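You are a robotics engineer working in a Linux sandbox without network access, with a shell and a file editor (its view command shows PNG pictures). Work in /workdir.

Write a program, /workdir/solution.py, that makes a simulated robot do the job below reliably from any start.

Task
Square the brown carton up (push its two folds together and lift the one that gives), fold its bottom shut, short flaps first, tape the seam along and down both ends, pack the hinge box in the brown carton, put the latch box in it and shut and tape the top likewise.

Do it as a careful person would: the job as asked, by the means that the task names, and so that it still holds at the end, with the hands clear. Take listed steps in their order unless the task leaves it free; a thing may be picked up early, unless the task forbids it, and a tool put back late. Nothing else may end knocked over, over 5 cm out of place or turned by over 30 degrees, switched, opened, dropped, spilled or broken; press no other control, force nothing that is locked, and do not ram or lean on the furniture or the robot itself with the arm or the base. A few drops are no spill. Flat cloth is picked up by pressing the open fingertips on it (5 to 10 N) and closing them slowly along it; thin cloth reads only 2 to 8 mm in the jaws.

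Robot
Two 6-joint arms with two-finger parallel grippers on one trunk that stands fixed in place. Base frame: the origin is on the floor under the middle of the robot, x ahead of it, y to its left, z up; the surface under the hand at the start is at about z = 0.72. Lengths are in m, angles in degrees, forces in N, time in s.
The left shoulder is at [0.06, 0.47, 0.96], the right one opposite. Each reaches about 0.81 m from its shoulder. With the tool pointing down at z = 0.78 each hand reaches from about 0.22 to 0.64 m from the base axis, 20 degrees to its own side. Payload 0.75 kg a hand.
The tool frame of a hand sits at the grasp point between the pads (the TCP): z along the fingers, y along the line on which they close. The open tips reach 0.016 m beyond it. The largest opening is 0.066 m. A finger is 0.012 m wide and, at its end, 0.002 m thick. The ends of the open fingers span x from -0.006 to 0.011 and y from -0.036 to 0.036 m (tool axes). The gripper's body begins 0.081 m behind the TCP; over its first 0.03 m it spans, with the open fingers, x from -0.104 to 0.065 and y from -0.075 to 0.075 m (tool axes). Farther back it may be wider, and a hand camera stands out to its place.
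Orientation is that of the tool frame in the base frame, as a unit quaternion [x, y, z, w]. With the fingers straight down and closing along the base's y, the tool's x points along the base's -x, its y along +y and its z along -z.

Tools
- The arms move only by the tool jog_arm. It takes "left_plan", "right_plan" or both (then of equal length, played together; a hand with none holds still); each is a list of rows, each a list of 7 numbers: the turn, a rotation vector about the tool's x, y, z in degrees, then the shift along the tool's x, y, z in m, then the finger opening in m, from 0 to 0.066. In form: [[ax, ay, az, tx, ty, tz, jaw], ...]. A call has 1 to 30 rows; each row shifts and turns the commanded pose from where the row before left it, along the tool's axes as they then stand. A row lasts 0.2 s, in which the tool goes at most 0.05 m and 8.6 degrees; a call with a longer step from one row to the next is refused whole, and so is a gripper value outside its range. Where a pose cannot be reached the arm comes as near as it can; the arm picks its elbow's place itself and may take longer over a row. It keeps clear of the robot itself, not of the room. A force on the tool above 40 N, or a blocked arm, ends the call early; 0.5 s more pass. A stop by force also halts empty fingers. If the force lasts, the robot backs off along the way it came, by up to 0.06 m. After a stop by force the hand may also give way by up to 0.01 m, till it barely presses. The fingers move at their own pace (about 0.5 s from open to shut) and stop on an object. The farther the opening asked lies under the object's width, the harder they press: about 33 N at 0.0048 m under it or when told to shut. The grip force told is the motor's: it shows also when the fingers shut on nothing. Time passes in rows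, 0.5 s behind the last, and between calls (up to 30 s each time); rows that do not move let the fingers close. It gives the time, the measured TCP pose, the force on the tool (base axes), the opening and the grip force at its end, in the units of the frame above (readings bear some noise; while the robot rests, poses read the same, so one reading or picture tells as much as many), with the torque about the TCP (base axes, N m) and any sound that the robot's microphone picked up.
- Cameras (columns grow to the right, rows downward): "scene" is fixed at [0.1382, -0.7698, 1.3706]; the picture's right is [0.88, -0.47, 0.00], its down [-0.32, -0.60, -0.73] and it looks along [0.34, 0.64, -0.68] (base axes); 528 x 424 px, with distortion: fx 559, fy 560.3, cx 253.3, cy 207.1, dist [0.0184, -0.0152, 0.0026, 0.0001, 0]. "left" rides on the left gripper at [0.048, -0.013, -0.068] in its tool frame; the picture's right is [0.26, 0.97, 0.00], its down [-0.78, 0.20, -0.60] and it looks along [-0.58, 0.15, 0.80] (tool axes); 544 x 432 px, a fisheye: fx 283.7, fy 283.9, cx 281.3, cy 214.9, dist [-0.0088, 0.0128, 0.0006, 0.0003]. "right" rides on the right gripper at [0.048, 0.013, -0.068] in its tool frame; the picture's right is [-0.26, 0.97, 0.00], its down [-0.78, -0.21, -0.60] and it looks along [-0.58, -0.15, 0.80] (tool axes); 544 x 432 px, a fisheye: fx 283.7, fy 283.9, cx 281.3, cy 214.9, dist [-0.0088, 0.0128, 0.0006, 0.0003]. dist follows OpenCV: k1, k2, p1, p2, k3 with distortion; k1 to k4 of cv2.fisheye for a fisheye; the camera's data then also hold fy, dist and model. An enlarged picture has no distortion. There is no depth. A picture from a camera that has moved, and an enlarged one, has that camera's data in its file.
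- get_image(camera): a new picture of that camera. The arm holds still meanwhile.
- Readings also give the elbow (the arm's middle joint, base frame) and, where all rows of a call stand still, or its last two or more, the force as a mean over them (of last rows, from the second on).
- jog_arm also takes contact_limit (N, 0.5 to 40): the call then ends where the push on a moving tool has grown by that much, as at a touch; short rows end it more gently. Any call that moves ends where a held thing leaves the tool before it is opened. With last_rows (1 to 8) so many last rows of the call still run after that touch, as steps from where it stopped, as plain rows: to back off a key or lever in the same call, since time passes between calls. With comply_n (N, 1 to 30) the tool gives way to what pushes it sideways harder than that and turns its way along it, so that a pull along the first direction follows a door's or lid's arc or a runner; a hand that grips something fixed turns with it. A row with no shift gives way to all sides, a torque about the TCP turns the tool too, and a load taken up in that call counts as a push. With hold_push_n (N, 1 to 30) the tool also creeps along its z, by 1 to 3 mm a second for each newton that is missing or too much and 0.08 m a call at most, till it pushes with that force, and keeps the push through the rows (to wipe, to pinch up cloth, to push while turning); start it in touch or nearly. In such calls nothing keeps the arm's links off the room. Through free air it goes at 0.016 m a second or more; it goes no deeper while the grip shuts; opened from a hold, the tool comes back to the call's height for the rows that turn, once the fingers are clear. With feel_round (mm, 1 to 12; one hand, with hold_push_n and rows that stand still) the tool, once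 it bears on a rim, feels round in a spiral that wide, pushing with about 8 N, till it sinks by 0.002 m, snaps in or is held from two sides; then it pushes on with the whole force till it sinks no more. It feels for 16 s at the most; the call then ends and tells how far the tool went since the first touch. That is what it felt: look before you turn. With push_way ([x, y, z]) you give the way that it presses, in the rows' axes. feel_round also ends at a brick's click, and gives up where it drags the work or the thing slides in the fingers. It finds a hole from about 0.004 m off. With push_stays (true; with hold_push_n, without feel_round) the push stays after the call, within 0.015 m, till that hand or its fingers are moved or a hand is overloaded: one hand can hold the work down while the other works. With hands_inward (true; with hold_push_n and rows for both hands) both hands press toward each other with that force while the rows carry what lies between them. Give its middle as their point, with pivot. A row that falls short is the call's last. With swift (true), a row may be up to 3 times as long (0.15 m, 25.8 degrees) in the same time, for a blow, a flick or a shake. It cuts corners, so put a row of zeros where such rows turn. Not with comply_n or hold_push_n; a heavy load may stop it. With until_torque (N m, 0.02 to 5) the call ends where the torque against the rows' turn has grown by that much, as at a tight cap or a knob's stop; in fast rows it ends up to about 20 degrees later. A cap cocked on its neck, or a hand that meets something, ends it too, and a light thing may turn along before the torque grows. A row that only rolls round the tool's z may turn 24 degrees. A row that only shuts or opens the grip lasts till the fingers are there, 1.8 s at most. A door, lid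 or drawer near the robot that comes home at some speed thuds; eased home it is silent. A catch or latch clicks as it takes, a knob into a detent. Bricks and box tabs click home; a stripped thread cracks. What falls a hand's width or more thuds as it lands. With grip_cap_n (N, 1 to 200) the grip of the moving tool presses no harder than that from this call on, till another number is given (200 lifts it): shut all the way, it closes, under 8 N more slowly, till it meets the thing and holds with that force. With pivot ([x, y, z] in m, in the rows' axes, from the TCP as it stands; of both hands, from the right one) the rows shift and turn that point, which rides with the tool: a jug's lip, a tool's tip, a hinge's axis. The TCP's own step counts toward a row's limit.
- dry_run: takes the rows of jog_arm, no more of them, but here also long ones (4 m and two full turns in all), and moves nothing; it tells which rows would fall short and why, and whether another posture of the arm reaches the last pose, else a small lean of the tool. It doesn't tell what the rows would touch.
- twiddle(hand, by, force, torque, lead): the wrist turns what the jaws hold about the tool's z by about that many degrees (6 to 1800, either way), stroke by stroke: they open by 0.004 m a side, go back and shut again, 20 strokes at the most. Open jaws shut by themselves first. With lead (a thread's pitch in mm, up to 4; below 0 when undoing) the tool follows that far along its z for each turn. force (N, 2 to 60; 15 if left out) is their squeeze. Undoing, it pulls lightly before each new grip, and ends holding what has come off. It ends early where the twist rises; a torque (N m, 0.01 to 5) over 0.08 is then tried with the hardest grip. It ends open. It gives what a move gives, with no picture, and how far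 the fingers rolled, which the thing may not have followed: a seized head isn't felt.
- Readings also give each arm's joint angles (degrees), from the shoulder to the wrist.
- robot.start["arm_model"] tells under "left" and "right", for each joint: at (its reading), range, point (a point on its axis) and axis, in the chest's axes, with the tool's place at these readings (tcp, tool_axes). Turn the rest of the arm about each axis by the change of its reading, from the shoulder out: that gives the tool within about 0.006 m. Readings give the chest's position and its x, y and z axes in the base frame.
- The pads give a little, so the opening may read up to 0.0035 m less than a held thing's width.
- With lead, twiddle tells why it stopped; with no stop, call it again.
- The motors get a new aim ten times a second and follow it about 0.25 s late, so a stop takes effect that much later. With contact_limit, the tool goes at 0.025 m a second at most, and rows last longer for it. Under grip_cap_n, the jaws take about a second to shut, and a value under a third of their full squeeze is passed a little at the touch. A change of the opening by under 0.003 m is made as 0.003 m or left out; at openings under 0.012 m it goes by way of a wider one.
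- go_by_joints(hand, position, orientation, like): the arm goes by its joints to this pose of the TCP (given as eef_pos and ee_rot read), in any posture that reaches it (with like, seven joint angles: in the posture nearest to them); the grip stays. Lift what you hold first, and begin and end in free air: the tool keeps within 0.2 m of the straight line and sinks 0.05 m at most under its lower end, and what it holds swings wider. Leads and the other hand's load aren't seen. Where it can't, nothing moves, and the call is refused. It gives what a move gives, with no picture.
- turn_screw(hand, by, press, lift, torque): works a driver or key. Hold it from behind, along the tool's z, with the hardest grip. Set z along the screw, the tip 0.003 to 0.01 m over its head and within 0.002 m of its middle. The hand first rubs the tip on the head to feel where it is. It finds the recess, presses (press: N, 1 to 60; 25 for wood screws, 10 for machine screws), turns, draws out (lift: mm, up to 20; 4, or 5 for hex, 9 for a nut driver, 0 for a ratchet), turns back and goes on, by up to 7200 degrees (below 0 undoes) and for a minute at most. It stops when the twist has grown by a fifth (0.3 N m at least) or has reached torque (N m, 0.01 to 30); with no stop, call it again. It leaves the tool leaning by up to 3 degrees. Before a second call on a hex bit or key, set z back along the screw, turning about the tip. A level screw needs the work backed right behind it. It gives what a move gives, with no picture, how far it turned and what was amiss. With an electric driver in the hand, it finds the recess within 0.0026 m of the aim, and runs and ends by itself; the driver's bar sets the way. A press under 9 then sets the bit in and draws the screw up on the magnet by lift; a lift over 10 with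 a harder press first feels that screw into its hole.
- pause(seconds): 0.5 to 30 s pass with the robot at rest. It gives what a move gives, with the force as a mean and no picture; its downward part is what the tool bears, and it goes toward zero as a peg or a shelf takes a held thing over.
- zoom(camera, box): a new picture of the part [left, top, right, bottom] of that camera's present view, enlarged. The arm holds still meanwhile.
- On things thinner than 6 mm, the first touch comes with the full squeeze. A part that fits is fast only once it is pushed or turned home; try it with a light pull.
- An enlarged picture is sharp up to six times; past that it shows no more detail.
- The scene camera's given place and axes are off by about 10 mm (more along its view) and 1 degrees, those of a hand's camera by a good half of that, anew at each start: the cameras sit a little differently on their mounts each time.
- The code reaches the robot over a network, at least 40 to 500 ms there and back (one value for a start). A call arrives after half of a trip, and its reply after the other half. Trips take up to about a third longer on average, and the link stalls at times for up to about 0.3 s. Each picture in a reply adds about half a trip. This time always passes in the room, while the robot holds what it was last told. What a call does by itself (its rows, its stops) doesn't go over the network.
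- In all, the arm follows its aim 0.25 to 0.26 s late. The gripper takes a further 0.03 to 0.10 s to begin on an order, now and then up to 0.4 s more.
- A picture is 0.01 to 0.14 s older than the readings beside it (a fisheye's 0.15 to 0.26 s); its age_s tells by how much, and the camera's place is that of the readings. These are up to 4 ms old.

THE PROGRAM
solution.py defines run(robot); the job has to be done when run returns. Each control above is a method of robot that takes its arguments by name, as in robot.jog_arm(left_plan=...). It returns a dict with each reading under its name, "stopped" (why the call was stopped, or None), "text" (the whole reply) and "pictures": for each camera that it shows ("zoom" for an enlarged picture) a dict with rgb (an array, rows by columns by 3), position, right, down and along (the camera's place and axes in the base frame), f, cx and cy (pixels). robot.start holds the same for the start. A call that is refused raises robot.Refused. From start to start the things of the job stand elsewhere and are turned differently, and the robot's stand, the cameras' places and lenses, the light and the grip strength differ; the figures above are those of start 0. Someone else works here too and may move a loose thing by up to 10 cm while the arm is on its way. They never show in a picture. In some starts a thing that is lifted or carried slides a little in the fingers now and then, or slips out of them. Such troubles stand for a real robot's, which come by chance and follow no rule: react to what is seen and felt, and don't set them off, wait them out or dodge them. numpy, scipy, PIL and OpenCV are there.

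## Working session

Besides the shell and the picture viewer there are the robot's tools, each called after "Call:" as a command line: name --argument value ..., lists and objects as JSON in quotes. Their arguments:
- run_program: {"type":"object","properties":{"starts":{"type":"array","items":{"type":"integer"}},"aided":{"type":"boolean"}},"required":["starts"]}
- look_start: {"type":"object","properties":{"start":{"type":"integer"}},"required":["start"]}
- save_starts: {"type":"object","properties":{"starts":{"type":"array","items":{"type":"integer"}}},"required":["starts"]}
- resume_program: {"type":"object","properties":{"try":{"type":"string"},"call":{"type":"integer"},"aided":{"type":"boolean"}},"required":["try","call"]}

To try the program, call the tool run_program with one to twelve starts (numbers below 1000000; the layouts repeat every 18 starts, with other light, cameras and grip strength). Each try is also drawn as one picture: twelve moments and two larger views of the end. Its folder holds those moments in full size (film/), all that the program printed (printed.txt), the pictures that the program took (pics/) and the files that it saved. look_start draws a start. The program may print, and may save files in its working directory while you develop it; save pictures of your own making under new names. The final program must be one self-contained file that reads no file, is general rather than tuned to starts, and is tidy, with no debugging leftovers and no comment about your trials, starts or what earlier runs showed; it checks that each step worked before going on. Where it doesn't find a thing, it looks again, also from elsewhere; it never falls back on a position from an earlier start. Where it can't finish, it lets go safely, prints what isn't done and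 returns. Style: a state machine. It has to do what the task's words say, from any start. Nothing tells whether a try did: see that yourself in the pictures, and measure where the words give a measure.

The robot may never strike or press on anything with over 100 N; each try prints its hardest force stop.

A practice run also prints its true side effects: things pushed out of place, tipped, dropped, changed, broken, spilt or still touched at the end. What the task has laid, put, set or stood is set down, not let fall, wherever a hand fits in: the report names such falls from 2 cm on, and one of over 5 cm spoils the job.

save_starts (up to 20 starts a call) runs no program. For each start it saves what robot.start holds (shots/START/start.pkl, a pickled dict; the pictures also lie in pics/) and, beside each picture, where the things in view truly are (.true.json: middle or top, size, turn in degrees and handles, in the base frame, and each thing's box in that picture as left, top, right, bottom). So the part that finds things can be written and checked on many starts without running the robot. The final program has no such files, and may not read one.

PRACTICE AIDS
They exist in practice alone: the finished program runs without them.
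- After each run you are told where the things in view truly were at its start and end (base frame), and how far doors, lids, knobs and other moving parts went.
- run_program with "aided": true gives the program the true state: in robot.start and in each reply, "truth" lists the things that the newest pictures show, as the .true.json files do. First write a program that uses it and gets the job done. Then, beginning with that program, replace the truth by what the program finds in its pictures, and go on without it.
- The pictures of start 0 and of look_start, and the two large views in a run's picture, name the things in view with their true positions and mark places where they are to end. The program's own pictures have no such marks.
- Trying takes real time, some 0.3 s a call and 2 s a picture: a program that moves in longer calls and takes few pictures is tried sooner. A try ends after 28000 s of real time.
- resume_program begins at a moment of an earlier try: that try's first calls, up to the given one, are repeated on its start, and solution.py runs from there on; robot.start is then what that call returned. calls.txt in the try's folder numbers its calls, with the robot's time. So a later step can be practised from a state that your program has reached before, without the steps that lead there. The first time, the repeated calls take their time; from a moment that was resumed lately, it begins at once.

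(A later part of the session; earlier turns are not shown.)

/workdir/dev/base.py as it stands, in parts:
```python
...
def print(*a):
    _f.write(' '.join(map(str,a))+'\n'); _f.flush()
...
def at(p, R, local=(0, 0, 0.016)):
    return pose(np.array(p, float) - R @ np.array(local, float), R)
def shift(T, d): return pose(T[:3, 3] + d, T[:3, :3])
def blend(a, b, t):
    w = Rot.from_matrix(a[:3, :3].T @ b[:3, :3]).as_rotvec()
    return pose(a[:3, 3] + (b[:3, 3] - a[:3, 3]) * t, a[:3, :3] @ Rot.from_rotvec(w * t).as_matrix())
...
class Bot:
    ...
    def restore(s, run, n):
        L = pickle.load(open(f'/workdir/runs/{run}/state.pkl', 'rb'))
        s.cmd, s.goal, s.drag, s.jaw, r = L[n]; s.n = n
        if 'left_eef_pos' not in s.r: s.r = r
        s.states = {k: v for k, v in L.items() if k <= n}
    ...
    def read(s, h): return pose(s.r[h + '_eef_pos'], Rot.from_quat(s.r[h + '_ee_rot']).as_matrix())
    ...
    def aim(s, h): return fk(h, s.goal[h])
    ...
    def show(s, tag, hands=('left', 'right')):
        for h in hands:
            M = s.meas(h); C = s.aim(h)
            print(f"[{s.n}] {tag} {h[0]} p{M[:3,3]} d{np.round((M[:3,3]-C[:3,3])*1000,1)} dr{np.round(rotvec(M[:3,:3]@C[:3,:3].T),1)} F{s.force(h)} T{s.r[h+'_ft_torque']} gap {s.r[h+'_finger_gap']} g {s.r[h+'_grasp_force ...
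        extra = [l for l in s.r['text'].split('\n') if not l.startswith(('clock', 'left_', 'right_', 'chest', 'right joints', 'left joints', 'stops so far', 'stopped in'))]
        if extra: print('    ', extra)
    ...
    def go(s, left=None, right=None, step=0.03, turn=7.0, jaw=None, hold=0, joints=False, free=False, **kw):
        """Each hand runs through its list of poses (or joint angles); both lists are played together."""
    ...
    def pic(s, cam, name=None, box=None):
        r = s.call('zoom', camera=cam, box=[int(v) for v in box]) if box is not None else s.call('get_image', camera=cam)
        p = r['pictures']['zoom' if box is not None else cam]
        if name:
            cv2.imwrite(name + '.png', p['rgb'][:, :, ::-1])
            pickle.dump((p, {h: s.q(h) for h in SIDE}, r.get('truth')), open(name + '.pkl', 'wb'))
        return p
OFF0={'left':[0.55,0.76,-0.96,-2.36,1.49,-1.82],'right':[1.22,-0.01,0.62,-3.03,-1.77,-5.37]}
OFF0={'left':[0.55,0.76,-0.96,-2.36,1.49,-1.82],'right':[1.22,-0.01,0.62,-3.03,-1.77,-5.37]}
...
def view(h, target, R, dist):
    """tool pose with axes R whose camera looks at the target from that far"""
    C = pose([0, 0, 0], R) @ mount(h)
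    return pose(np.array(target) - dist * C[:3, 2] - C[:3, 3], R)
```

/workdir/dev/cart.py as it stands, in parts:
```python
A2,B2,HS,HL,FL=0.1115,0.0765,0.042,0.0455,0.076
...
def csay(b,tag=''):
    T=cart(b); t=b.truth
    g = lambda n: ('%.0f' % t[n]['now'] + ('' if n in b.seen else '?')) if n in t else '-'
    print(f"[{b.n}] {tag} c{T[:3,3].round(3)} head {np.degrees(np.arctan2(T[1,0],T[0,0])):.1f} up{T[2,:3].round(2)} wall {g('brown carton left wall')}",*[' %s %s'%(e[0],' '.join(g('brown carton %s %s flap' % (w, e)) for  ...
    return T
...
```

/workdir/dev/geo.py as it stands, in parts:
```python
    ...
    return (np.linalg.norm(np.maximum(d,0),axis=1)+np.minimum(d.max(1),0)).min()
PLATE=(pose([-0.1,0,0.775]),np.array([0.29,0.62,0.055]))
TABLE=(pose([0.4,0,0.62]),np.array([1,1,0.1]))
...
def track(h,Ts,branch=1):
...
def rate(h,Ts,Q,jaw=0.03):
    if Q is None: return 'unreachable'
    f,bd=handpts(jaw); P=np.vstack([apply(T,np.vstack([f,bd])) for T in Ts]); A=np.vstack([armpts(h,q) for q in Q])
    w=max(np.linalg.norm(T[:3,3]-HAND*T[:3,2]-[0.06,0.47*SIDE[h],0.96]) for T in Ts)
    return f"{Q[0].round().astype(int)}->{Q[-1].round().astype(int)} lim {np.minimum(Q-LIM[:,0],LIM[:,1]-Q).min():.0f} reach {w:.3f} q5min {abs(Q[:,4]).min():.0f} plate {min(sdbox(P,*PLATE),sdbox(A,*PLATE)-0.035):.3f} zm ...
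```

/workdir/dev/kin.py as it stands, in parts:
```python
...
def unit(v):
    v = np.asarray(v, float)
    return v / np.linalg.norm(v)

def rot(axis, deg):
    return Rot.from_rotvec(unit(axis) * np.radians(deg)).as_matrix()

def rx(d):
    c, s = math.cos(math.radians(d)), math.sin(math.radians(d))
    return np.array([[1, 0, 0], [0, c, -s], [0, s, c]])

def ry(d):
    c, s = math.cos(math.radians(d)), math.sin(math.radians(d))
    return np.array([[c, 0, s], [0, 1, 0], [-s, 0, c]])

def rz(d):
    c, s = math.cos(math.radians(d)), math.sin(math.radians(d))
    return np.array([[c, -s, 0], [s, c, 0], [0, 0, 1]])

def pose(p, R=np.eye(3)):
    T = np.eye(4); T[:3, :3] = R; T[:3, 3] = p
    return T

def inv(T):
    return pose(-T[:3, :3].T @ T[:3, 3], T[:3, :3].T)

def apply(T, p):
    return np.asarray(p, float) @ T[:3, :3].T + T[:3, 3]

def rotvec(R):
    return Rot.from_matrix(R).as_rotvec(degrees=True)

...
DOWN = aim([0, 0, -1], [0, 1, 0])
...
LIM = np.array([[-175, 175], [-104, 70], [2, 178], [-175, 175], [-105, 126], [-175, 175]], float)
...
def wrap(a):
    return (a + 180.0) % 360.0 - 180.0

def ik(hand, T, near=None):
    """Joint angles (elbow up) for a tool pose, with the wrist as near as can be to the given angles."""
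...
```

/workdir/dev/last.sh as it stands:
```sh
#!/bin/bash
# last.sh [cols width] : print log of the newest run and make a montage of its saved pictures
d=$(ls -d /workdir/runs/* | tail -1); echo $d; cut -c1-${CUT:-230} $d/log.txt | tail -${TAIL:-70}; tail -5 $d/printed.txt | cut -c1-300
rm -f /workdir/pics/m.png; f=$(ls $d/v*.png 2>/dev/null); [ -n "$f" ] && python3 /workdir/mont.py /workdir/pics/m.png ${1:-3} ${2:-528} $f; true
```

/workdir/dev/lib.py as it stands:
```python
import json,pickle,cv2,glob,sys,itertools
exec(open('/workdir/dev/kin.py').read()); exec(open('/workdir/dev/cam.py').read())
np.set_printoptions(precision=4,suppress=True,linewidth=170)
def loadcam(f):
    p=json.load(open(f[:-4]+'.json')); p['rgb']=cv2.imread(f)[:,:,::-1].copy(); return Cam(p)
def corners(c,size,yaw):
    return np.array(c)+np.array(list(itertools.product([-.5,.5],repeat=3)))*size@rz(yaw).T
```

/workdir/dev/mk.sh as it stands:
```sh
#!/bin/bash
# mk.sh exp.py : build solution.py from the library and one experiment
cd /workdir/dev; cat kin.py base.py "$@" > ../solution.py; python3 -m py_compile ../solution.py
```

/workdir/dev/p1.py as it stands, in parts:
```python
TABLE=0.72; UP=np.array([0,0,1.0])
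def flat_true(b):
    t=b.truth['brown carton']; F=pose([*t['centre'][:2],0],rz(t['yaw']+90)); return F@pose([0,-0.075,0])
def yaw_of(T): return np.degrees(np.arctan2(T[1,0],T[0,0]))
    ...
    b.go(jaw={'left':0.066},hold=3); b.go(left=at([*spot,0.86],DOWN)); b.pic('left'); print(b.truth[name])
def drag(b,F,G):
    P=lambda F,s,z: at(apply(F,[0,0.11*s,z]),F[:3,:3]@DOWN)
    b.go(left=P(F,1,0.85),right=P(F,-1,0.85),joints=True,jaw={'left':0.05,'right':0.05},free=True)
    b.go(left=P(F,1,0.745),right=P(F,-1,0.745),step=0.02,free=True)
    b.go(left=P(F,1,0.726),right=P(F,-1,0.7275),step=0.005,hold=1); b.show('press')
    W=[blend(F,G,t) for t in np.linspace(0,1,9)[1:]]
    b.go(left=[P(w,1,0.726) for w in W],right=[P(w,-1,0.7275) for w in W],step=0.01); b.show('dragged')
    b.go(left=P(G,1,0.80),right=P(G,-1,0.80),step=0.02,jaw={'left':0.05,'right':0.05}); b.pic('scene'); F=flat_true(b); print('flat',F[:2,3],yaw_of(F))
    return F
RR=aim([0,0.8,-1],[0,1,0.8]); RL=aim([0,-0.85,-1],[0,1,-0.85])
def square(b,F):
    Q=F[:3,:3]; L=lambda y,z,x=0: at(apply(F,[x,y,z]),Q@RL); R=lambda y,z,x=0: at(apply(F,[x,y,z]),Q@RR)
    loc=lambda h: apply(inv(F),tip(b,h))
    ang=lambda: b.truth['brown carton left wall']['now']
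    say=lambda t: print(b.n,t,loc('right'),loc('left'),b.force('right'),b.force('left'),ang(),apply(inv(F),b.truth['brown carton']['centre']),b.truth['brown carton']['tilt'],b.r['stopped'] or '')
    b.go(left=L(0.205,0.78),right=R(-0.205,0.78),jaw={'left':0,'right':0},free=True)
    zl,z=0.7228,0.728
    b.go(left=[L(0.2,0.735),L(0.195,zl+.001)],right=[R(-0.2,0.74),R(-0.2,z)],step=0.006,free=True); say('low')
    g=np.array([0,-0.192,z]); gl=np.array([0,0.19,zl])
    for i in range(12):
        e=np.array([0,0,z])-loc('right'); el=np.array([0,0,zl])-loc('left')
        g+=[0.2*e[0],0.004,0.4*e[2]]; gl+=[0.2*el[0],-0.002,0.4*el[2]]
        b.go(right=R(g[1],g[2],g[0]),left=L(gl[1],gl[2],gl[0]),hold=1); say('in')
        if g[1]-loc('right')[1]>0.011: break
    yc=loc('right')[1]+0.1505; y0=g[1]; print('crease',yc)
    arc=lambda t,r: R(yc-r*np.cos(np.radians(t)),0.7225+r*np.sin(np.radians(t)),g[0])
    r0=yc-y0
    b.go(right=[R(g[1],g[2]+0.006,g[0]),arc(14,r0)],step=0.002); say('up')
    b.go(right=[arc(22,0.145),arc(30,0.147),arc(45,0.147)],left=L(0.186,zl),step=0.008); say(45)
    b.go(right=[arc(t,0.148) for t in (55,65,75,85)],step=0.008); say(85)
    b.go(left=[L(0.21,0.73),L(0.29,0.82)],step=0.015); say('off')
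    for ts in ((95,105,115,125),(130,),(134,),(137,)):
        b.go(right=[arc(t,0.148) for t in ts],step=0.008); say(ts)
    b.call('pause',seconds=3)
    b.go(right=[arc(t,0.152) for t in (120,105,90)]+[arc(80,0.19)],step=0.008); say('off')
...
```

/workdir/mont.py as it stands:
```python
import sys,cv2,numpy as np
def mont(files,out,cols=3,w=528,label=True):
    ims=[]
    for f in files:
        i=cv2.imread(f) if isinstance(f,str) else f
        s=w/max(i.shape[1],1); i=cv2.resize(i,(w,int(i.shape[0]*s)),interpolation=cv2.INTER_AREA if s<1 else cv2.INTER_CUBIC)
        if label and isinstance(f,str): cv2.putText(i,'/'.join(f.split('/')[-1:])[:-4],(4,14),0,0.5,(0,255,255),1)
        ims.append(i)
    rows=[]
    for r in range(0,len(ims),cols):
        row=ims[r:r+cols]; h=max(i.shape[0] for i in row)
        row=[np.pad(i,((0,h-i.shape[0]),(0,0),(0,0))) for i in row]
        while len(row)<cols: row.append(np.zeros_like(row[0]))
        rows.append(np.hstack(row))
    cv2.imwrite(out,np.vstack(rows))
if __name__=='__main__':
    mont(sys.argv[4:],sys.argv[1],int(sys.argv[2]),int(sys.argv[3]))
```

```bash
cd /workdir/dev; python3 - <<'EOF'
s=open('p1.py').read()
a=s.index('def drag'); e=s.index('RR=aim')
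s=s[:a]+'''def drag(b,F,G):
    P=lambda F,z: at(apply(F,[0,-0.02,z]),F[:3,:3]@DOWN)
    b.go(right=P(F,0.85),joints=True,jaw={'right':0.066},free=True)
    b.go(right=P(F,0.745),step=0.02,free=True)
    b.go(right=P(F,0.7275),step=0.005,hold=1); b.show('press',['right'])
    W=[blend(F,G,t) for t in np.linspace(0,1,9)[1:]]
    b.go(right=[P(w,0.7275) for w in W],step=0.01); b.show('dragged',['right'])
    b.go(right=P(G,0.80),step=0.02); b.pic('scene'); F=flat_true(b); print('flat',F[:2,3],yaw_of(F))
    return F
'''+s[e:]
s=s.replace("    b.go(left=L(0.205,0.78),right=R(-0.205,0.78),jaw={'left':0,'right':0},free=True)","    b.go(left=[L(0.25,0.88),L(0.205,0.78)],right=[R(-0.15,0.85),R(-0.205,0.78)],jaw={'left':0,'right':0},free=True)")
s=s[:s.index('def run')]
open('p1.py','w').write(s)
EOF
cat > x1.py <<'EOF'
def run(robot):
    b=Bot(robot,OFF0); b.restore('032_start0',15)
    b.pic('scene'); F=drag(b,flat_true(b),pose([0.41,-0.10,0]))
    square(b,F); b.pic('scene','v0'); csay(b,'tube')
EOF
./mk.sh cart.py p1.py x1.py
```

```text
(no output)
```

Call:
resume_program --try "032_start0" --call 15 --aided true

```text
start 0: the program ran to its end; ended at 84 s after 25 calls; force stops 0; side effects: none; picture: runs/033_start0/film.png
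truly, at the start (base frame, m): brown carton middle [0.32, -0.135, 0.722], turned -90.0 degrees; hinge box middle [0.394, 0.201, 0.734], turned -170.0 degrees; brown carton inside top [0.28, -0.135, 0.798], turned -90.0 degrees; latch box middle [0.444, 0.1, 0.737], turned 175.0 degrees; brown carton left wall middle [0.32, -0.1, 0.728], turned to 2.0 degrees (shut 90.0, open 0.0); brown carton left top flap middle [0.4, -0.1, 0.728], turned to 0.0 degrees (shut 90.0, open 0.0); brown carton left bottom flap middle [0.24, -0.1, 0.728], turned to 0.0 degrees (shut 90.0, open 0.0); brown carton front top flap middle [0.404, -0.135, 0.722], turned to 0.0 degrees (shut 90.0, open 0.0); brown carton front bottom flap middle [0.236, -0.135, 0.722], turned to 0.0 degrees (shut 90.0, open 0.0); brown carton back wall middle [0.32, -0.285, 0.731], turned to 178.0 degrees (shut 90.0, open 0.0); brown carton back top flap middle [0.404, -0.285, 0.731], turned to 0.0 degrees (shut 90.0, open 0.0); brown carton back bottom flap middle [0.236, -0.285, 0.731], turned to 0.0 degrees (shut 90.0, open 0.0); brown carton right wall middle [0.32, -0.32, 0.724], turned to 2.0 degrees (shut 90.0, open 0.0); brown carton right top flap middle [0.4, -0.32, 0.724], turned to -0.0 degrees (shut 90.0, open 0.0); brown carton right bottom flap middle [0.24, -0.32, 0.724], turned to -0.0 degrees (shut 90.0, open 0.0); leaflet middle [0.699, -0.21, 0.853], turned -90.0 degrees
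truly, at the end (base frame, m): brown carton middle [0.41, -0.029, 0.722], turned -91.0 degrees; hinge box middle [0.33, 0.357, 0.734], turned -180.0 degrees; brown carton inside top [0.37, -0.028, 0.798], turned -91.0 degrees; latch box middle [0.468, 0.355, 0.737], turned -180.0 degrees; brown carton left wall middle [0.412, 0.083, 0.799], turned to 89.8 degrees (shut 90.0, open 0.0); brown carton right wall middle [0.407, -0.141, 0.799], turned to 89.8 degrees (shut 90.0, open 0.0); brown carton left bottom flap middle [0.332, 0.084, 0.799], turned to 0.0 degrees (shut 90.0, open 0.0); brown carton left top flap middle [0.492, 0.081, 0.799], turned to 0.0 degrees (shut 90.0, open 0.0); brown carton right bottom flap middle [0.327, -0.139, 0.798], turned to -0.0 degrees (shut 90.0, open 0.0); brown carton right top flap middle [0.487, -0.143, 0.798], turned to -0.0 degrees (shut 90.0, open 0.0); brown carton back wall middle [0.41, -0.029, 0.875], turned to 90.2 degrees (shut 90.0, open 0.0); brown carton back bottom flap middle [0.326, -0.028, 0.875], turned to 0.0 degrees (shut 90.0, open 0.0); brown carton back top flap middle [0.493, -0.031, 0.875], turned to 0.0 degrees (shut 90.0, open 0.0); brown carton front bottom flap middle [0.326, -0.027, 0.722], turned to 0.1 degrees (shut 90.0, open 0.0); brown carton front top flap middle [0.493, -0.031, 0.722], turned to 0.1 degrees (shut 90.0, open 0.0); leaflet middle [0.699, -0.21, 0.853], turned -90.0 degrees
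truly, parts that move: brown carton left wall turns from 90 (shut) to 0 (open) degrees: 2 at the start, 2 to 135 on the way, 89.8 at the end; brown carton left top flap turns from 90 (shut) to 0 (open) degrees: 0 at the start, 0 to 0 on the way, 0 at the end; brown carton left bottom flap turns from 90 (shut) to 0 (open) degrees: 0 at the start, 0 to 0 on the way, 0 at the end; brown carton front top flap turns from 90 (shut) to 0 (open) degrees: 0 at the start, 0 to 0.1 on the way, 0.1 at the end; brown carton front bottom flap turns from 90 (shut) to 0 (open) degrees: 0 at the start, 0 to 0.1 on the way, 0.1 at the end; brown carton back wall turns from 90 (shut) to 0 (open) degrees: 178 at the start, 45 to 178 on the way, 90.2 at the end; brown carton back top flap turns from 90 (shut) to 0 (open) degrees: 0 at the start, 0 to 0 on the way, 0 at the end; brown carton back bottom flap turns from 90 (shut) to 0 (open) degrees: 0 at the start, 0 to 0 on the way, 0 at the end
```

```bash
cd /workdir/dev; ./last.sh
```

```text
/workdir/runs/033_start0
[19] press r p[ 0.3179 -0.2314  0.7478] d[-2.1 -1.4  4.3] dr[-0.   0.4  0.1] F[ -9.8 -10.3  20.9] T[0.35, 0.39, 0.08] gap 0.0653 g 0.1 q[ 43.  27. 120.   0.  33.  42.] 
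[20] dragged r p[ 0.4107 -0.1184  0.748 ] d[0.7 1.6 4.5] dr[ 0.2 -0.1 -0. ] F[-10.9 -11.4   9.7] T[0.23, -0.19, 0.11] gap 0.0657 g 0.1 q[45. 45. 81.  0. 53. 45.] 
flat [ 0.414 -0.097] 0.0
24 low [ 0.0034 -0.1988  0.7282] [0.     0.1936 0.7236] [-1.9 -1.   5.5] [-6.8  6.2  6.8] 2.0 [0.    0.075 0.722] 0 
25 in [ 0.0031 -0.1878  0.7287] [0.0008 0.1871 0.7225] [ 2.3 -1.5  3.9] [-6.   5.6  6.7] 2.0 [0.    0.075 0.722] 0 
26 in [ 0.0029 -0.1856  0.7278] [0.0009 0.1867 0.7218] [-1.3 -2.6  3.5] [-5.6  7.4  6.2] 2.0 [0.    0.075 0.722] 0 
27 in [ 0.003  -0.1854  0.727 ] [0.0015 0.1866 0.7217] [-0.5 -7.5  5.4] [-9.5 12.3  9.5] 2.0 [0.    0.075 0.722] 0 
28 in [ 0.0037 -0.185   0.7262] [0.0016 0.1868 0.7215] [  3.5 -11.7   3.2] [-10.4  13.6   9.6] 2.0 [0.001 0.075 0.722] 0 
29 in [ 0.0037 -0.185   0.7261] [0.0019 0.1868 0.7215] [  3.3 -15.4  -0.7] [-8.9 16.4 10.4] 2.0 [0.001 0.075 0.722] 0 
crease -0.03449681753790801
30 up [-0.0002 -0.1818  0.7531] [0.0032 0.187  0.7218] [  9.2 -11.9  -7.4] [-6.8 15.4 10.4] 12.3 [0.    0.075 0.722] 0 
31 45 [-0.0029 -0.1432  0.8258] [0.0013 0.1902 0.7198] [ 0.5 -4.  -6.6] [ 4.3  0.6 -0.1] 41.8 [-0.001  0.078  0.723] 1 
32 85 [-0.0018 -0.0501  0.8722] [0.001  0.1905 0.7196] [-9.1 -6.7  6.6] [ 2.3  1.1 -0.7] 84.3 [-0.002  0.077  0.723] 0 
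33 off [-0.0018 -0.0497  0.8722] [-0.0004  0.2877  0.819 ] [-7.9 -5.5  6. ] [ 9.7 -4.7 -6.8] 84.0 [-0.002  0.077  0.722] 0 
34 (95, 105, 115, 125) [-0.0031  0.0506  0.8488] [-0.0013  0.2882  0.8197] [-5.8 -4.7  5.7] [ 8.  -3.9 -6.8] 124.3 [-0.002  0.077  0.722] 0 
35 (130,) [-0.004   0.0604  0.8379] [-0.0014  0.2882  0.8198] [-7.4 -6.2  4.5] [ 7.3 -3.5 -6.7] 131.3 [-0.003  0.072  0.722] 0 
36 (134,) [-0.0034  0.0667  0.8317] [-0.0013  0.2896  0.8195] [-7.6 -8.8  6.2] [ 6.9 -1.9 -7.8] 135.0 [-0.003  0.072  0.722] 0 
37 (137,) [0.002  0.0703 0.8311] [0.0002 0.2928 0.8186] [ -7.3 -13.2  11.5] [ 7.2  1.9 -7.5] 135.0 [-0.002  0.075  0.722] 0 
39 off [-0.0069 -0.0693  0.9076] [-0.0012  0.2907  0.8203] [ 9.4  5.1 -3. ] [ 3.9 -1.  -5.3] 89.8 [-0.004  0.068  0.722] 0 
[40] tube c[ 0.41  -0.029  0.799] head 88.7 up[ 0.  1. -0.] wall 90  b 0 -0 0 0  t 0 -0 0 0 FL [ 4. -1. -5.] FR [ 9.  5. -3.]  
```

```bash
cd /workdir/dev; cat >> p1.py <<'EOF'
def tumble_path(C,end,head,n=12,lift=0.002):
    """carton poses from lying to standing on the far end, the far lower edge sliding over the table"""
    s=np.sign(C[0,2]); w=np.sign(C[2,1]); edge=np.array([0,-w*B2,s*(HL+FL)]); e0=apply(C,edge)
    a=np.cross(UP,C[:3,2]*s); a=unit(a*[1,1,0]); h0=np.degrees(np.arctan2(a[1],a[0]))
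    R1=rz(head-h0)@rot(a,90)@C[:3,:3]; e1=np.array([*end,TABLE+HL+FL])+R1@edge
    out=[]
    for t in np.linspace(0,1,n+1):
        R=rz((head-h0)*t*t)@rot(a,90*t)@C[:3,:3]; e=e0+(e1-e0)*t; e[2]=TABLE+0.002*(1-t)+lift*min(1,4*t)
        out.append(at(e,R,edge))
    return out
def pinch(psi,roll,u=0.0,s=1,w=1,depth=0.04):
    R=aim([np.sin(np.radians(psi))*s*w,0,s*np.cos(np.radians(psi))],[0,roll,0])
    return at([u*s*w,w*B2,-s*(HL+FL-depth)],R)
EOF
cat > x2.py <<'EOF'
from geo import *
exec(open('p1.py').read())
C=pose([0.41,-0.029,0.799],np.array([[0,0,1],[1,0,0],[0,1,0]],float))
for head in (90,120,135):
  for psi in (0,20,30,40):
    for roll in (1,-1):
        for br in (1,-1):
            H=pinch(psi,roll,-0.01); W=tumble_path(C,(0.38,-0.08),head)
            Ts=[W[0]@H@pose([0,0,-0.06])]+[w@H for w in W]
            Q=track('right',Ts,br)
            if Q is not None and np.minimum(Q-LIM[:,0],LIM[:,1]-Q).min()>0: print(head,psi,roll,br,rate('right',Ts,Q))
EOF
python3 x2.py
```

```text
90 0 -1 1 [ 91  47  98 -89  91  55]->[ 44  43  46   0  91 -46] lim 23 reach 0.578 q5min 61 plate -0.030 zmin 0.800
90 20 -1 1 [  88   39  121 -110   83   71]->[ 38  31  70  17  67 -57] lim 29 reach 0.528 q5min 33 plate -0.030 zmin 0.800
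90 30 -1 1 [  84   36  131 -125   82   79]->[ 34  28  79  29  59 -67] lim 32 reach 0.504 q5min 18 plate -0.030 zmin 0.800
90 40 1 1 [  77   35  138 -142   84  -95]->[  31   26   86 -137  -53  -81] lim 23 reach 0.482 q5min 2 plate -0.018 zmin 0.800
90 40 1 -1 [ 77  35 138  38 -84  85]->[31 26 86 43 53 99] lim 21 reach 0.482 q5min 2 plate -0.018 zmin 0.800
90 40 -1 1 [  77   35  138 -142   84   85]->[  31   26   86 -137  -53   99] lim 23 reach 0.482 q5min 2 plate -0.024 zmin 0.800
90 40 -1 -1 [ 77  35 138  38 -84 -95]->[ 31  26  86  43  53 -81] lim 21 reach 0.482 q5min 2 plate -0.024 zmin 0.800
120 0 -1 1 [ 91  47  98 -89  91  55]->[ 47  54  25   0 100 -73] lim 16 reach 0.601 q5min 51 plate -0.030 zmin 0.800
120 20 -1 1 [  88   39  121 -110   83   71]->[ 40  46  44  20  87 -81] lim 24 reach 0.581 q5min 23 plate -0.030 zmin 0.800
120 30 -1 1 [  84   36  131 -125   82   79]->[ 36  44  50  30  83 -87] lim 26 reach 0.572 q5min 8 plate -0.030 zmin 0.800
120 40 -1 -1 [ 77  35 138  38 -84 -95]->[  33   44   54 -140  -82   87] lim 21 reach 0.565 q5min 11 plate -0.024 zmin 0.800
135 20 -1 1 [  88   39  121 -110   83   71]->[ 42  57  22  20 101 -89] lim 13 reach 0.603 q5min 18 plate -0.030 zmin 0.800
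135 30 1 1 [  84   36  131 -125   82 -101]->[  38   58   24 -150 -100  -92] lim 5 reach 0.602 q5min 8 plate -0.030 zmin 0.800
135 30 1 -1 [ 84  36 131  55 -82  79]->[ 38  58  24  30 100  88] lim 12 reach 0.602 q5min 8 plate -0.030 zmin 0.800
135 30 -1 1 [  84   36  131 -125   82   79]->[  38   58   24 -150 -100   88] lim 5 reach 0.602 q5min 8 plate -0.030 zmin 0.800
135 30 -1 -1 [  84   36  131   55  -82 -101]->[ 38  58  24  30 100 -92] lim 12 reach 0.602 q5min 8 plate -0.030 zmin 0.800
135 40 -1 -1 [ 77  35 138  38 -84 -95]->[  35   59   26 -140 -100   86] lim 5 reach 0.601 q5min 13 plate -0.024 zmin 0.800
```

```bash
cd /workdir/dev; cat > x1.py <<'EOF'
def run(robot):
    b=Bot(robot,OFF0); b.restore('033_start0',40)
    def dry(h,Ts,tag):
        rows=[]; c=b.cmd[h]
        for T in Ts:
            D=inv(c)@T; c=T; rows.append([*map(float,rotvec(D[:3,:3])),*map(float,D[:3,3]),0.0])
        r=robot.dry_run(**{h+'_plan':rows}); print(tag,r['text'][:700].replace('\n',' | '))
    for y in (-0.25,-0.1):
        dry('right',[at([0.3,y,0.95],DOWN)]+[at([x,y,0.76],DOWN) for x in np.arange(0.3,0.1,-0.01)],'x %g'%y)
        dry('right',[at([0.3,y,0.95],DOWN)]+[at([0.14,y,z],DOWN) for z in np.arange(0.92,0.72,-0.01)],'z %g'%y)
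    b.go(right=[at([0.36,-0.25,1.0],RR),view('right',[0.17,-0.1,0.8],rz(140)@ry(-20)@DOWN,0.3)],joints=True); b.show('v'); b.pic('right','v0')
    b.go(right=[view('right',[0.17,-0.2,0.8],ry(10)@DOWN,0.3)],joints=True); b.show('v'); b.pic('right','v1')
EOF
./mk.sh cart.py p1.py x1.py
```

```text
(no output)
```

Call:
resume_program --try "033_start0" --call 40 --aided true

```text
start 0: the program ran to its end; ended at 95 s after 9 calls; force stops 0; side effects: none; picture: runs/034_start0/film.png
truly, at the start (base frame, m): brown carton middle [0.32, -0.135, 0.722], turned -90.0 degrees; hinge box middle [0.394, 0.201, 0.734], turned -170.0 degrees; brown carton inside top [0.28, -0.135, 0.798], turned -90.0 degrees; latch box middle [0.444, 0.1, 0.737], turned 175.0 degrees; brown carton left wall middle [0.32, -0.1, 0.728], turned to 2.0 degrees (shut 90.0, open 0.0); brown carton left top flap middle [0.4, -0.1, 0.728], turned to 0.0 degrees (shut 90.0, open 0.0); brown carton left bottom flap middle [0.24, -0.1, 0.728], turned to 0.0 degrees (shut 90.0, open 0.0); brown carton front top flap middle [0.404, -0.135, 0.722], turned to 0.0 degrees (shut 90.0, open 0.0); brown carton front bottom flap middle [0.236, -0.135, 0.722], turned to 0.0 degrees (shut 90.0, open 0.0); brown carton back wall middle [0.32, -0.285, 0.731], turned to 178.0 degrees (shut 90.0, open 0.0); brown carton back top flap middle [0.404, -0.285, 0.731], turned to 0.0 degrees (shut 90.0, open 0.0); brown carton back bottom flap middle [0.236, -0.285, 0.731], turned to 0.0 degrees (shut 90.0, open 0.0); brown carton right wall middle [0.32, -0.32, 0.724], turned to 2.0 degrees (shut 90.0, open 0.0); brown carton right top flap middle [0.4, -0.32, 0.724], turned to -0.0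 degrees (shut 90.0, open 0.0); brown carton right bottom flap middle [0.24, -0.32, 0.724], turned to -0.0 degrees (shut 90.0, open 0.0); leaflet middle [0.699, -0.21, 0.853], turned -90.0 degrees
truly, at the end (base frame, m): brown carton middle [0.41, -0.029, 0.722], turned -91.0 degrees; hinge box middle [0.33, 0.357, 0.734], turned -180.0 degrees; latch box middle [0.468, 0.355, 0.737], turned -180.0 degrees; brown carton left bottom flap middle [0.332, 0.084, 0.799], turned to 0.0 degrees (shut 90.0, open 0.0); brown carton right bottom flap middle [0.327, -0.139, 0.798], turned to -0.0 degrees (shut 90.0, open 0.0); brown carton back bottom flap middle [0.326, -0.028, 0.875], turned to 0.0 degrees (shut 90.0, open 0.0); brown carton back wall middle [0.41, -0.029, 0.875], turned to 90.2 degrees (shut 90.0, open 0.0); brown carton back top flap middle [0.493, -0.031, 0.875], turned to 0.0 degrees (shut 90.0, open 0.0); brown carton right wall middle [0.407, -0.141, 0.799], turned to 89.8 degrees (shut 90.0, open 0.0); brown carton front bottom flap middle [0.326, -0.027, 0.722], turned to 0.1 degrees (shut 90.0, open 0.0); brown carton right top flap middle [0.487, -0.143, 0.798], turned to -0.0 degrees (shut 90.0, open 0.0); folding rule middle [0.73, 0.26, 0.737], turned -92.0 degrees; red tape gun middle [0.354, -0.556, 0.749], turned 10.0 degrees
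truly, parts that move: brown carton left wall turns from 90 (shut) to 0 (open) degrees: 2 at the start, 2 to 135 on the way, 89.8 at the end; brown carton left top flap turns from 90 (shut) to 0 (open) degrees: 0 at the start, 0 to 0 on the way, 0 at the end; brown carton left bottom flap turns from 90 (shut) to 0 (open) degrees: 0 at the start, 0 to 0 on the way, 0 at the end; brown carton front top flap turns from 90 (shut) to 0 (open) degrees: 0 at the start, 0 to 0.1 on the way, 0.1 at the end; brown carton front bottom flap turns from 90 (shut) to 0 (open) degrees: 0 at the start, 0 to 0.1 on the way, 0.1 at the end; brown carton back wall turns from 90 (shut) to 0 (open) degrees: 178 at the start, 45 to 178 on the way, 90.2 at the end; brown carton back top flap turns from 90 (shut) to 0 (open) degrees: 0 at the start, 0 to 0 on the way, 0 at the end; brown carton back bottom flap turns from 90 (shut) to 0 (open) degrees: 0 at the start, 0 to 0 on the way, 0 at the end
```

```bash
cd /workdir/dev; CUT=800 ./last.sh 2 544
```

```text
/workdir/runs/034_start0
x -0.25 right hand would fall short: row 12, 13, 14, 15, 16, 17, 18, 19, 20, 21 (row 12: the arm would meet the robot's body; short by 0.005 m and 0.0 degrees; no clear posture reaches the last pose from here)
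z -0.25 right hand would fall short: row 11, 12, 13, 14, 15, 16, 17, 18, 19, 20, 21, 22 (row 11: the arm would meet the robot's body; short by 0.006 m and 0.0 degrees; no clear posture reaches the last pose from here)
x -0.1 right hand would fall short: row 12, 13, 14, 15, 16, 17, 18, 19, 20, 21 (row 12: the arm would meet the robot's body; short by 0.005 m and 0.0 degrees; no clear posture reaches the last pose from here)
z -0.1 right hand would fall short: row 11, 12, 13, 14, 15, 16, 17, 18, 19, 20, 21, 22 (row 11: the arm would meet the robot's body; short by 0.006 m and 0.0 degrees; no clear posture reaches the last pose from here)
[41] v l p[0.4125 0.2034 0.8337] d[-1.5  0.   1.5] dr[ 0.2 -0.1  0. ] F[ 3.6 -1.5 -4.9] T[0.09, -0.12, -0.01] gap 0.0 g 25.3 q[ 21.  24. 114.  61.  43. -25.] 
[41] v r p[ 0.2828 -0.241   0.9174] d[-1.7 -2.3 -1.7] dr[-0.4 -0.2 -0. ] F[ 0.4 -0.7  3.9] T[0.14, -0.22, -0.18] gap 0.0 g 25.7 q[  34.    2.  118.   21.   67. -115.] 
!! limit right [  34.   -8.  113.   10.   67. -282.] [  80.    3.  117.   21.   77. -115.]
[44] v l p[0.4127 0.203  0.8345] d[-1.3 -0.4  2.3] dr[ 0.3 -0.1  0. ] F[ 3.3 -1.3 -3.2] T[0.07, -0.08, 0.01] gap 0.0 g 25.6 q[ 21.  24. 114.  61.  43. -25.] 
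[44] v r p[ 0.2026 -0.1892  0.948 ] d[126.3 -21.9 -43.6] dr[ -24.5    8.3 -128.9] F[ 0.9  1.3 -6.4] T[0.19, -0.16, -0.29] gap 0.0 g 25.6 q[  54.   -2.  116.   15.   71. -180.] 
     ['right hand out of reach, approached as far as the arm can: row 1 (row 1: joint 6 at its end (1 is at the shoulder); short by 0.006 m and 6.0 degrees)']
```

View /workdir/pics/m.png

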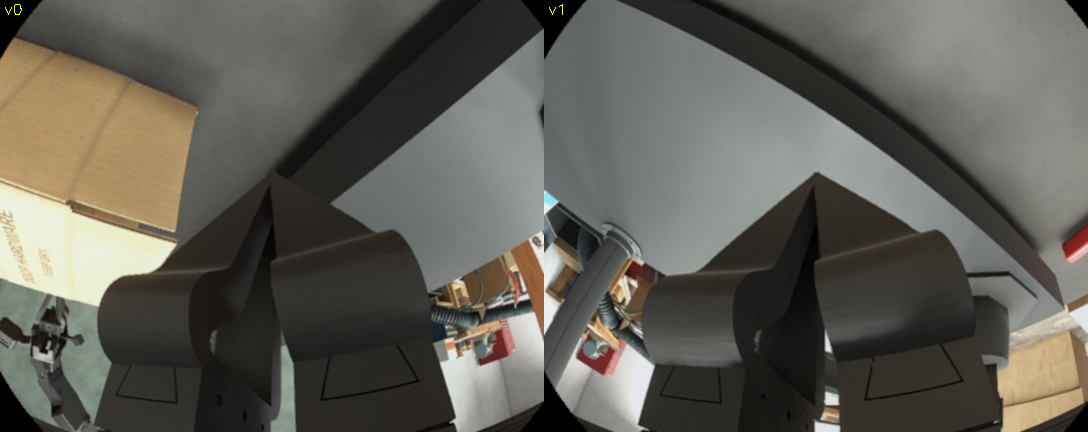

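```bash
cd /workdir/dev; sed -i 's/PLATE=(pose(\[-0.1,0,0.775\]),np.array(\[0.29,0.62,0.055\]))/PLATE=(pose([-0.1,0,0.775]),np.array([0.268,0.62,0.055]))/' geo.py
python3 - <<'EOF'
s=open('p1.py').read()
s=s[:s.index('def pinch')]+'''def pinch(psi,roll,u=0.0,s=1,w=1,depth=0.04,bend=0):
    R=aim([np.sin(np.radians(psi))*s*w,0,s*np.cos(np.radians(psi))],[0,roll,0])
    return pose([u*s*w,w*B2,-s*HL],rx(bend*s*w))@at([0,0,-s*(FL-depth)],R)
def branch(h,T,sign):
    q=ik(h,T); return q if sign>0 else wrap(q*[1,1,1,1,-1,1]+[0,0,0,180,0,180])
def tumble(b,C,end,head):
    s=np.sign(C[0,2]); w=np.sign(C[2,1]); W=tumble_path(C,end,head); n=len(W)-1
    H=lambda bend: pinch(22,-s*w*s*w*w,-0.01,s,w,bend=bend)
    T=C@H(14)
    b.go(right=[at([0.30,-0.24,1.0],RR),branch('right',shift(T@pose([0,0,-0.06]),[0,0,0.06]),1)],joints=True,jaw={'right':0.06},free=True); b.show('pre',['right'])
    b.go(right=[shift(T@pose([0,0,-0.055]),[0,0,-0.008]),shift(T,[0,0,-0.004])],step=0.015); b.pic('scene','v0'); csay(b,'in')
    b.go(right=T,jaw={'right':0.0},hold=4); csay(b,'shut'); b.show('shut',['right'])
    for i in range(0,n,3):
        b.go(right=[W[k]@H(14*max(0,1-k/6)) for k in range(i+1,i+4)],step=0.015,turn=4); T=csay(b,i); print('   want',W[i+3][:3,3],W[i+3][2,:3])
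        if i==3: b.pic('scene','v1')
    b.go(right=shift(b.aim('right'),[0,0,-0.002]),jaw={'right':0.03},hold=3); csay(b,'open')
    b.go(right=b.aim('right')@pose([0,0,-0.07]),step=0.015); b.pic('scene','v2'); csay(b,'out')
'''
open('p1.py','w').write(s)
EOF
cat > x2.py <<'EOF'
from geo import *
exec(open('p1.py').read())
C=pose([0.41,-0.029,0.799],np.array([[0,0,1],[1,0,0],[0,1,0]],float))
W=tumble_path(C,(0.36,-0.02),90); H=lambda bend: pinch(22,-1,-0.01,bend=bend)
Ts=[shift(C@H(14)@pose([0,0,-0.055]),[0,0,-0.008])]+[w@H(14*max(0,1-k/6)) for k,w in enumerate(W)]; Ts.append(Ts[-1]@pose([0,0,-0.07]))
print(rate('right',Ts,track('right',Ts,1),0.06)); print(np.array([T[:3,3] for T in Ts])); print(Ts[1])
print(ik('right',at([0.30,-0.24,1.0],RR)))
EOF
python3 x2.py
cat > x1.py <<'EOF'
def run(robot):
    b=Bot(robot,OFF0); b.restore('033_start0',40); b.pic('scene')
    tumble(b,csay(b,'lying'),(0.36,-0.02),90)
EOF
./mk.sh cart.py p1.py x1.py
```

```text
[  85   27  125 -108   66   68]->[ 41  30  60  17  76 -51] lim 34 reach 0.553 q5min 33 plate 0.009 zmin 0.831
[[ 0.2657 -0.0656  0.8921]
 [ 0.3152 -0.045   0.8873]
 [ 0.3172 -0.0442  0.9127]
 [ 0.3221 -0.0435  0.935 ]
 [ 0.3295 -0.0427  0.9538]
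 [ 0.3389 -0.042   0.9683]
 [ 0.3498 -0.0412  0.9788]
 [ 0.3617 -0.0405  0.9852]
 [ 0.3756 -0.0397  0.9888]
 [ 0.3898 -0.039   0.9878]
 [ 0.4035 -0.0382  0.9823]
 [ 0.4162 -0.0375  0.9723]
 [ 0.4274 -0.0367  0.9581]
 [ 0.4365 -0.036   0.9398]
 [ 0.4365 -0.0622  1.0047]]
[[ 0.3635 -0.2419  0.8996  0.3152]
 [-0.9272  0.      0.3746 -0.045 ]
 [-0.0906 -0.9703 -0.2243  0.8873]
 [ 0.      0.      0.      1.    ]]
[ 21.6476 -16.1616 124.9073  41.1088  62.0196   4.678 ]
```

Call:
resume_program --try "033_start0" --call 40 --aided true

```text
start 0: the program ran to its end; ended at 108 s after 14 calls; force stops 0; side effects: none; picture: runs/035_start0/film.png
truly, at the start (base frame, m): brown carton middle [0.32, -0.135, 0.722], turned -90.0 degrees; hinge box middle [0.394, 0.201, 0.734], turned -170.0 degrees; brown carton inside top [0.28, -0.135, 0.798], turned -90.0 degrees; latch box middle [0.444, 0.1, 0.737], turned 175.0 degrees; brown carton left wall middle [0.32, -0.1, 0.728], turned to 2.0 degrees (shut 90.0, open 0.0); brown carton left top flap middle [0.4, -0.1, 0.728], turned to 0.0 degrees (shut 90.0, open 0.0); brown carton left bottom flap middle [0.24, -0.1, 0.728], turned to 0.0 degrees (shut 90.0, open 0.0); brown carton front top flap middle [0.404, -0.135, 0.722], turned to 0.0 degrees (shut 90.0, open 0.0); brown carton front bottom flap middle [0.236, -0.135, 0.722], turned to 0.0 degrees (shut 90.0, open 0.0); brown carton back wall middle [0.32, -0.285, 0.731], turned to 178.0 degrees (shut 90.0, open 0.0); brown carton back top flap middle [0.404, -0.285, 0.731], turned to 0.0 degrees (shut 90.0, open 0.0); brown carton back bottom flap middle [0.236, -0.285, 0.731], turned to 0.0 degrees (shut 90.0, open 0.0); brown carton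 right wall middle [0.32, -0.32, 0.724], turned to 2.0 degrees (shut 90.0, open 0.0); brown carton right top flap middle [0.4, -0.32, 0.724], turned to -0.0 degrees (shut 90.0, open 0.0); brown carton right bottom flap middle [0.24, -0.32, 0.724], turned to -0.0 degrees (shut 90.0, open 0.0); leaflet middle [0.699, -0.21, 0.853], turned -90.0 degrees
truly, at the end (base frame, m): brown carton middle [0.295, -0.007, 0.841], turned -95.0 degrees; hinge box middle [0.33, 0.357, 0.734], turned -180.0 degrees; brown carton inside top [0.371, -0.014, 0.881], turned -95.0 degrees; latch box middle [0.468, 0.355, 0.737], turned -180.0 degrees; brown carton back bottom flap middle [0.446, -0.026, 0.925], turned to 1.2 degrees (shut 90.0, open 0.0); brown carton left wall middle [0.381, 0.095, 0.841], turned to 87.7 degrees (shut 90.0, open 0.0); brown carton right bottom flap middle [0.36, -0.128, 0.921], turned to -0.0 degrees (shut 90.0, open 0.0); brown carton left top flap middle [0.381, 0.095, 0.762], turned to 0.0 degrees (shut 90.0, open 0.0); brown carton left bottom flap middle [0.381, 0.095, 0.921], turned to 0.0 degrees (shut 90.0, open 0.0); brown carton back wall middle [0.447, -0.026, 0.841], turned to 92.3 degrees (shut 90.0, open 0.0); brown carton front bottom flap middle [0.295, -0.007, 0.925], turned to 0.1 degrees (shut 90.0, open 0.0); brown carton right wall middle [0.361, -0.128, 0.841], turned to 87.7 degrees (shut 90.0, open 0.0); brown carton back top flap middle [0.447, -0.027, 0.758], turned to -0.5 degrees (shut 90.0, open 0.0); brown carton front top flap middle [0.295, -0.007, 0.758], turned to 1.2 degrees (shut 90.0, open 0.0); brown carton right top flap middle [0.36, -0.128, 0.762], turned to -0.0 degrees (shut 90.0, open 0.0); folding rule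 middle [0.73, 0.26, 0.737], turned -92.0 degrees
truly, parts that move: brown carton left wall turns from 90 (shut) to 0 (open) degrees: 2 at the start, 2 to 89.8 on the way, 87.7 at the end; brown carton left top flap turns from 90 (shut) to 0 (open) degrees: 0 at the start, 0 to 0 on the way, 0 at the end; brown carton left bottom flap turns from 90 (shut) to 0 (open) degrees: 0 at the start, 0 to 0 on the way, 0 at the end; brown carton front top flap turns from 90 (shut) to 0 (open) degrees: 0 at the start, 0 to 10.6 on the way, 1.2 at the end; brown carton front bottom flap turns from 90 (shut) to 0 (open) degrees: 0 at the start, 0 to 0.1 on the way, 0.1 at the end; brown carton back wall turns from 90 (shut) to 0 (open) degrees: 178 at the start, 90.2 to 178 on the way, 92.3 at the end; brown carton back top flap turns from 90 (shut) to 0 (open) degrees: 0 at the start, -0.5 to 0 on the way, -0.5 at the end; brown carton back bottom flap turns from 90 (shut) to 0 (open) degrees: 0 at the start, -9.9 to 1.2 on the way, 1.2 at the end
```

```bash
cd /workdir/dev; ./last.sh 3 528
```

```text
/workdir/runs/035_start0
[41] lying c[ 0.41  -0.029  0.799] head 88.7 up[0. 1. 0.] wall 90  b 0 -0 0 0  t 0 -0 - 0 FL [ 4. -1. -5.] FR [10.  6. -5.]  ['taken']
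[43] pre r p[ 0.2613 -0.0677  0.9576] d[ 1.3 -3.2 -3.1] dr[-0.4 -0.7 -0.5] F[-0.1 -4.9  3.3] T[-0.03, 0.12, -0.03] gap 0.0603 g 0.1 q[  87.   16.  124. -101.   65.   55.] 
[45] in c[ 0.41  -0.029  0.799] head 88.7 up[0. 1. 0.] wall 90  b 0 -0 0 0  t 0 -0 - 0 FL [ 3. -1. -4.] FR [-3. -8.  5.]  
[46] shut c[ 0.409 -0.029  0.8  ] head 88.5 up[ 0.    1.   -0.04] wall 90  b 0 -0 0 -8  t 0 -0 - 0 FL [ 2. -2. -3.] FR [0. 2. 0.]  
[46] shut r p[ 0.3146 -0.0421  0.8892] d[0.1 1.1 1.8] dr[-0.6 -0.5  0.2] F[0.5 2.2 0.2] T[-0.1, -0.2, 0.08] gap 0.0027 g 33.1 q[  78.   31.  117. -112.   62.   64.] 
[47] 0 c[ 0.384 -0.029  0.838] head 88.1 up[ 0.    0.92 -0.4 ] wall 89  b 0 -0 0 -4  t 0 -0 - 0 FL [ 5. -1. -4.] FR [-1.  1. -6.]  
   want [ 0.3862 -0.0271  0.8407] [ 0.0019  0.924  -0.3825]
[48] 3 c[ 0.382 -0.026  0.856] head 87.8 up[ 0.    0.76 -0.65] wall 88  b 0 -0 0 -4  t 0 -0 - 0 FL [ 5. -1. -3.] FR [-0.  1. -5.]  
   want [ 0.3755 -0.0253  0.863 ] [ 0.0015  0.7073 -0.7069]
[50] 6 c[ 0.385 -0.023  0.858] head 87.7 up[ 0.01  0.53 -0.85] wall 88  b 0 -0 0 -6  t 0 -0 9 0 FL [ 3. -1. -3.] FR [-6. -9.  1.]  
   want [ 0.3696 -0.0232  0.864 ] [ 0.0008  0.3829 -0.9238]
[51] 9 c[ 0.407 -0.023  0.856] head 88.9 up[ 0.    0.38 -0.93] wall 89  b 0 -0 0 -10  t 0 -0 11 0 FL [ 3. -1. -3.] FR [-4. -9. 17.]  
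   want [ 0.36   -0.02    0.8435] [ 0.      0.0002 -1.    ]
[52] open c[ 0.372 -0.015  0.841] head 84.6 up[-0. -0. -1.] wall 89  b 0 -0 0 1  t 0 -0 1 -0 FL [ 4. -1. -3.] FR [2. 0. 4.]  
[54] out c[ 0.371 -0.016  0.841] head 84.1 up[-0. -0. -1.] wall 88  b 0 -0 0 1  t 0 -0 1 -0 FL [ 3. -0. -3.] FR [ 1.  1. -6.]  
```

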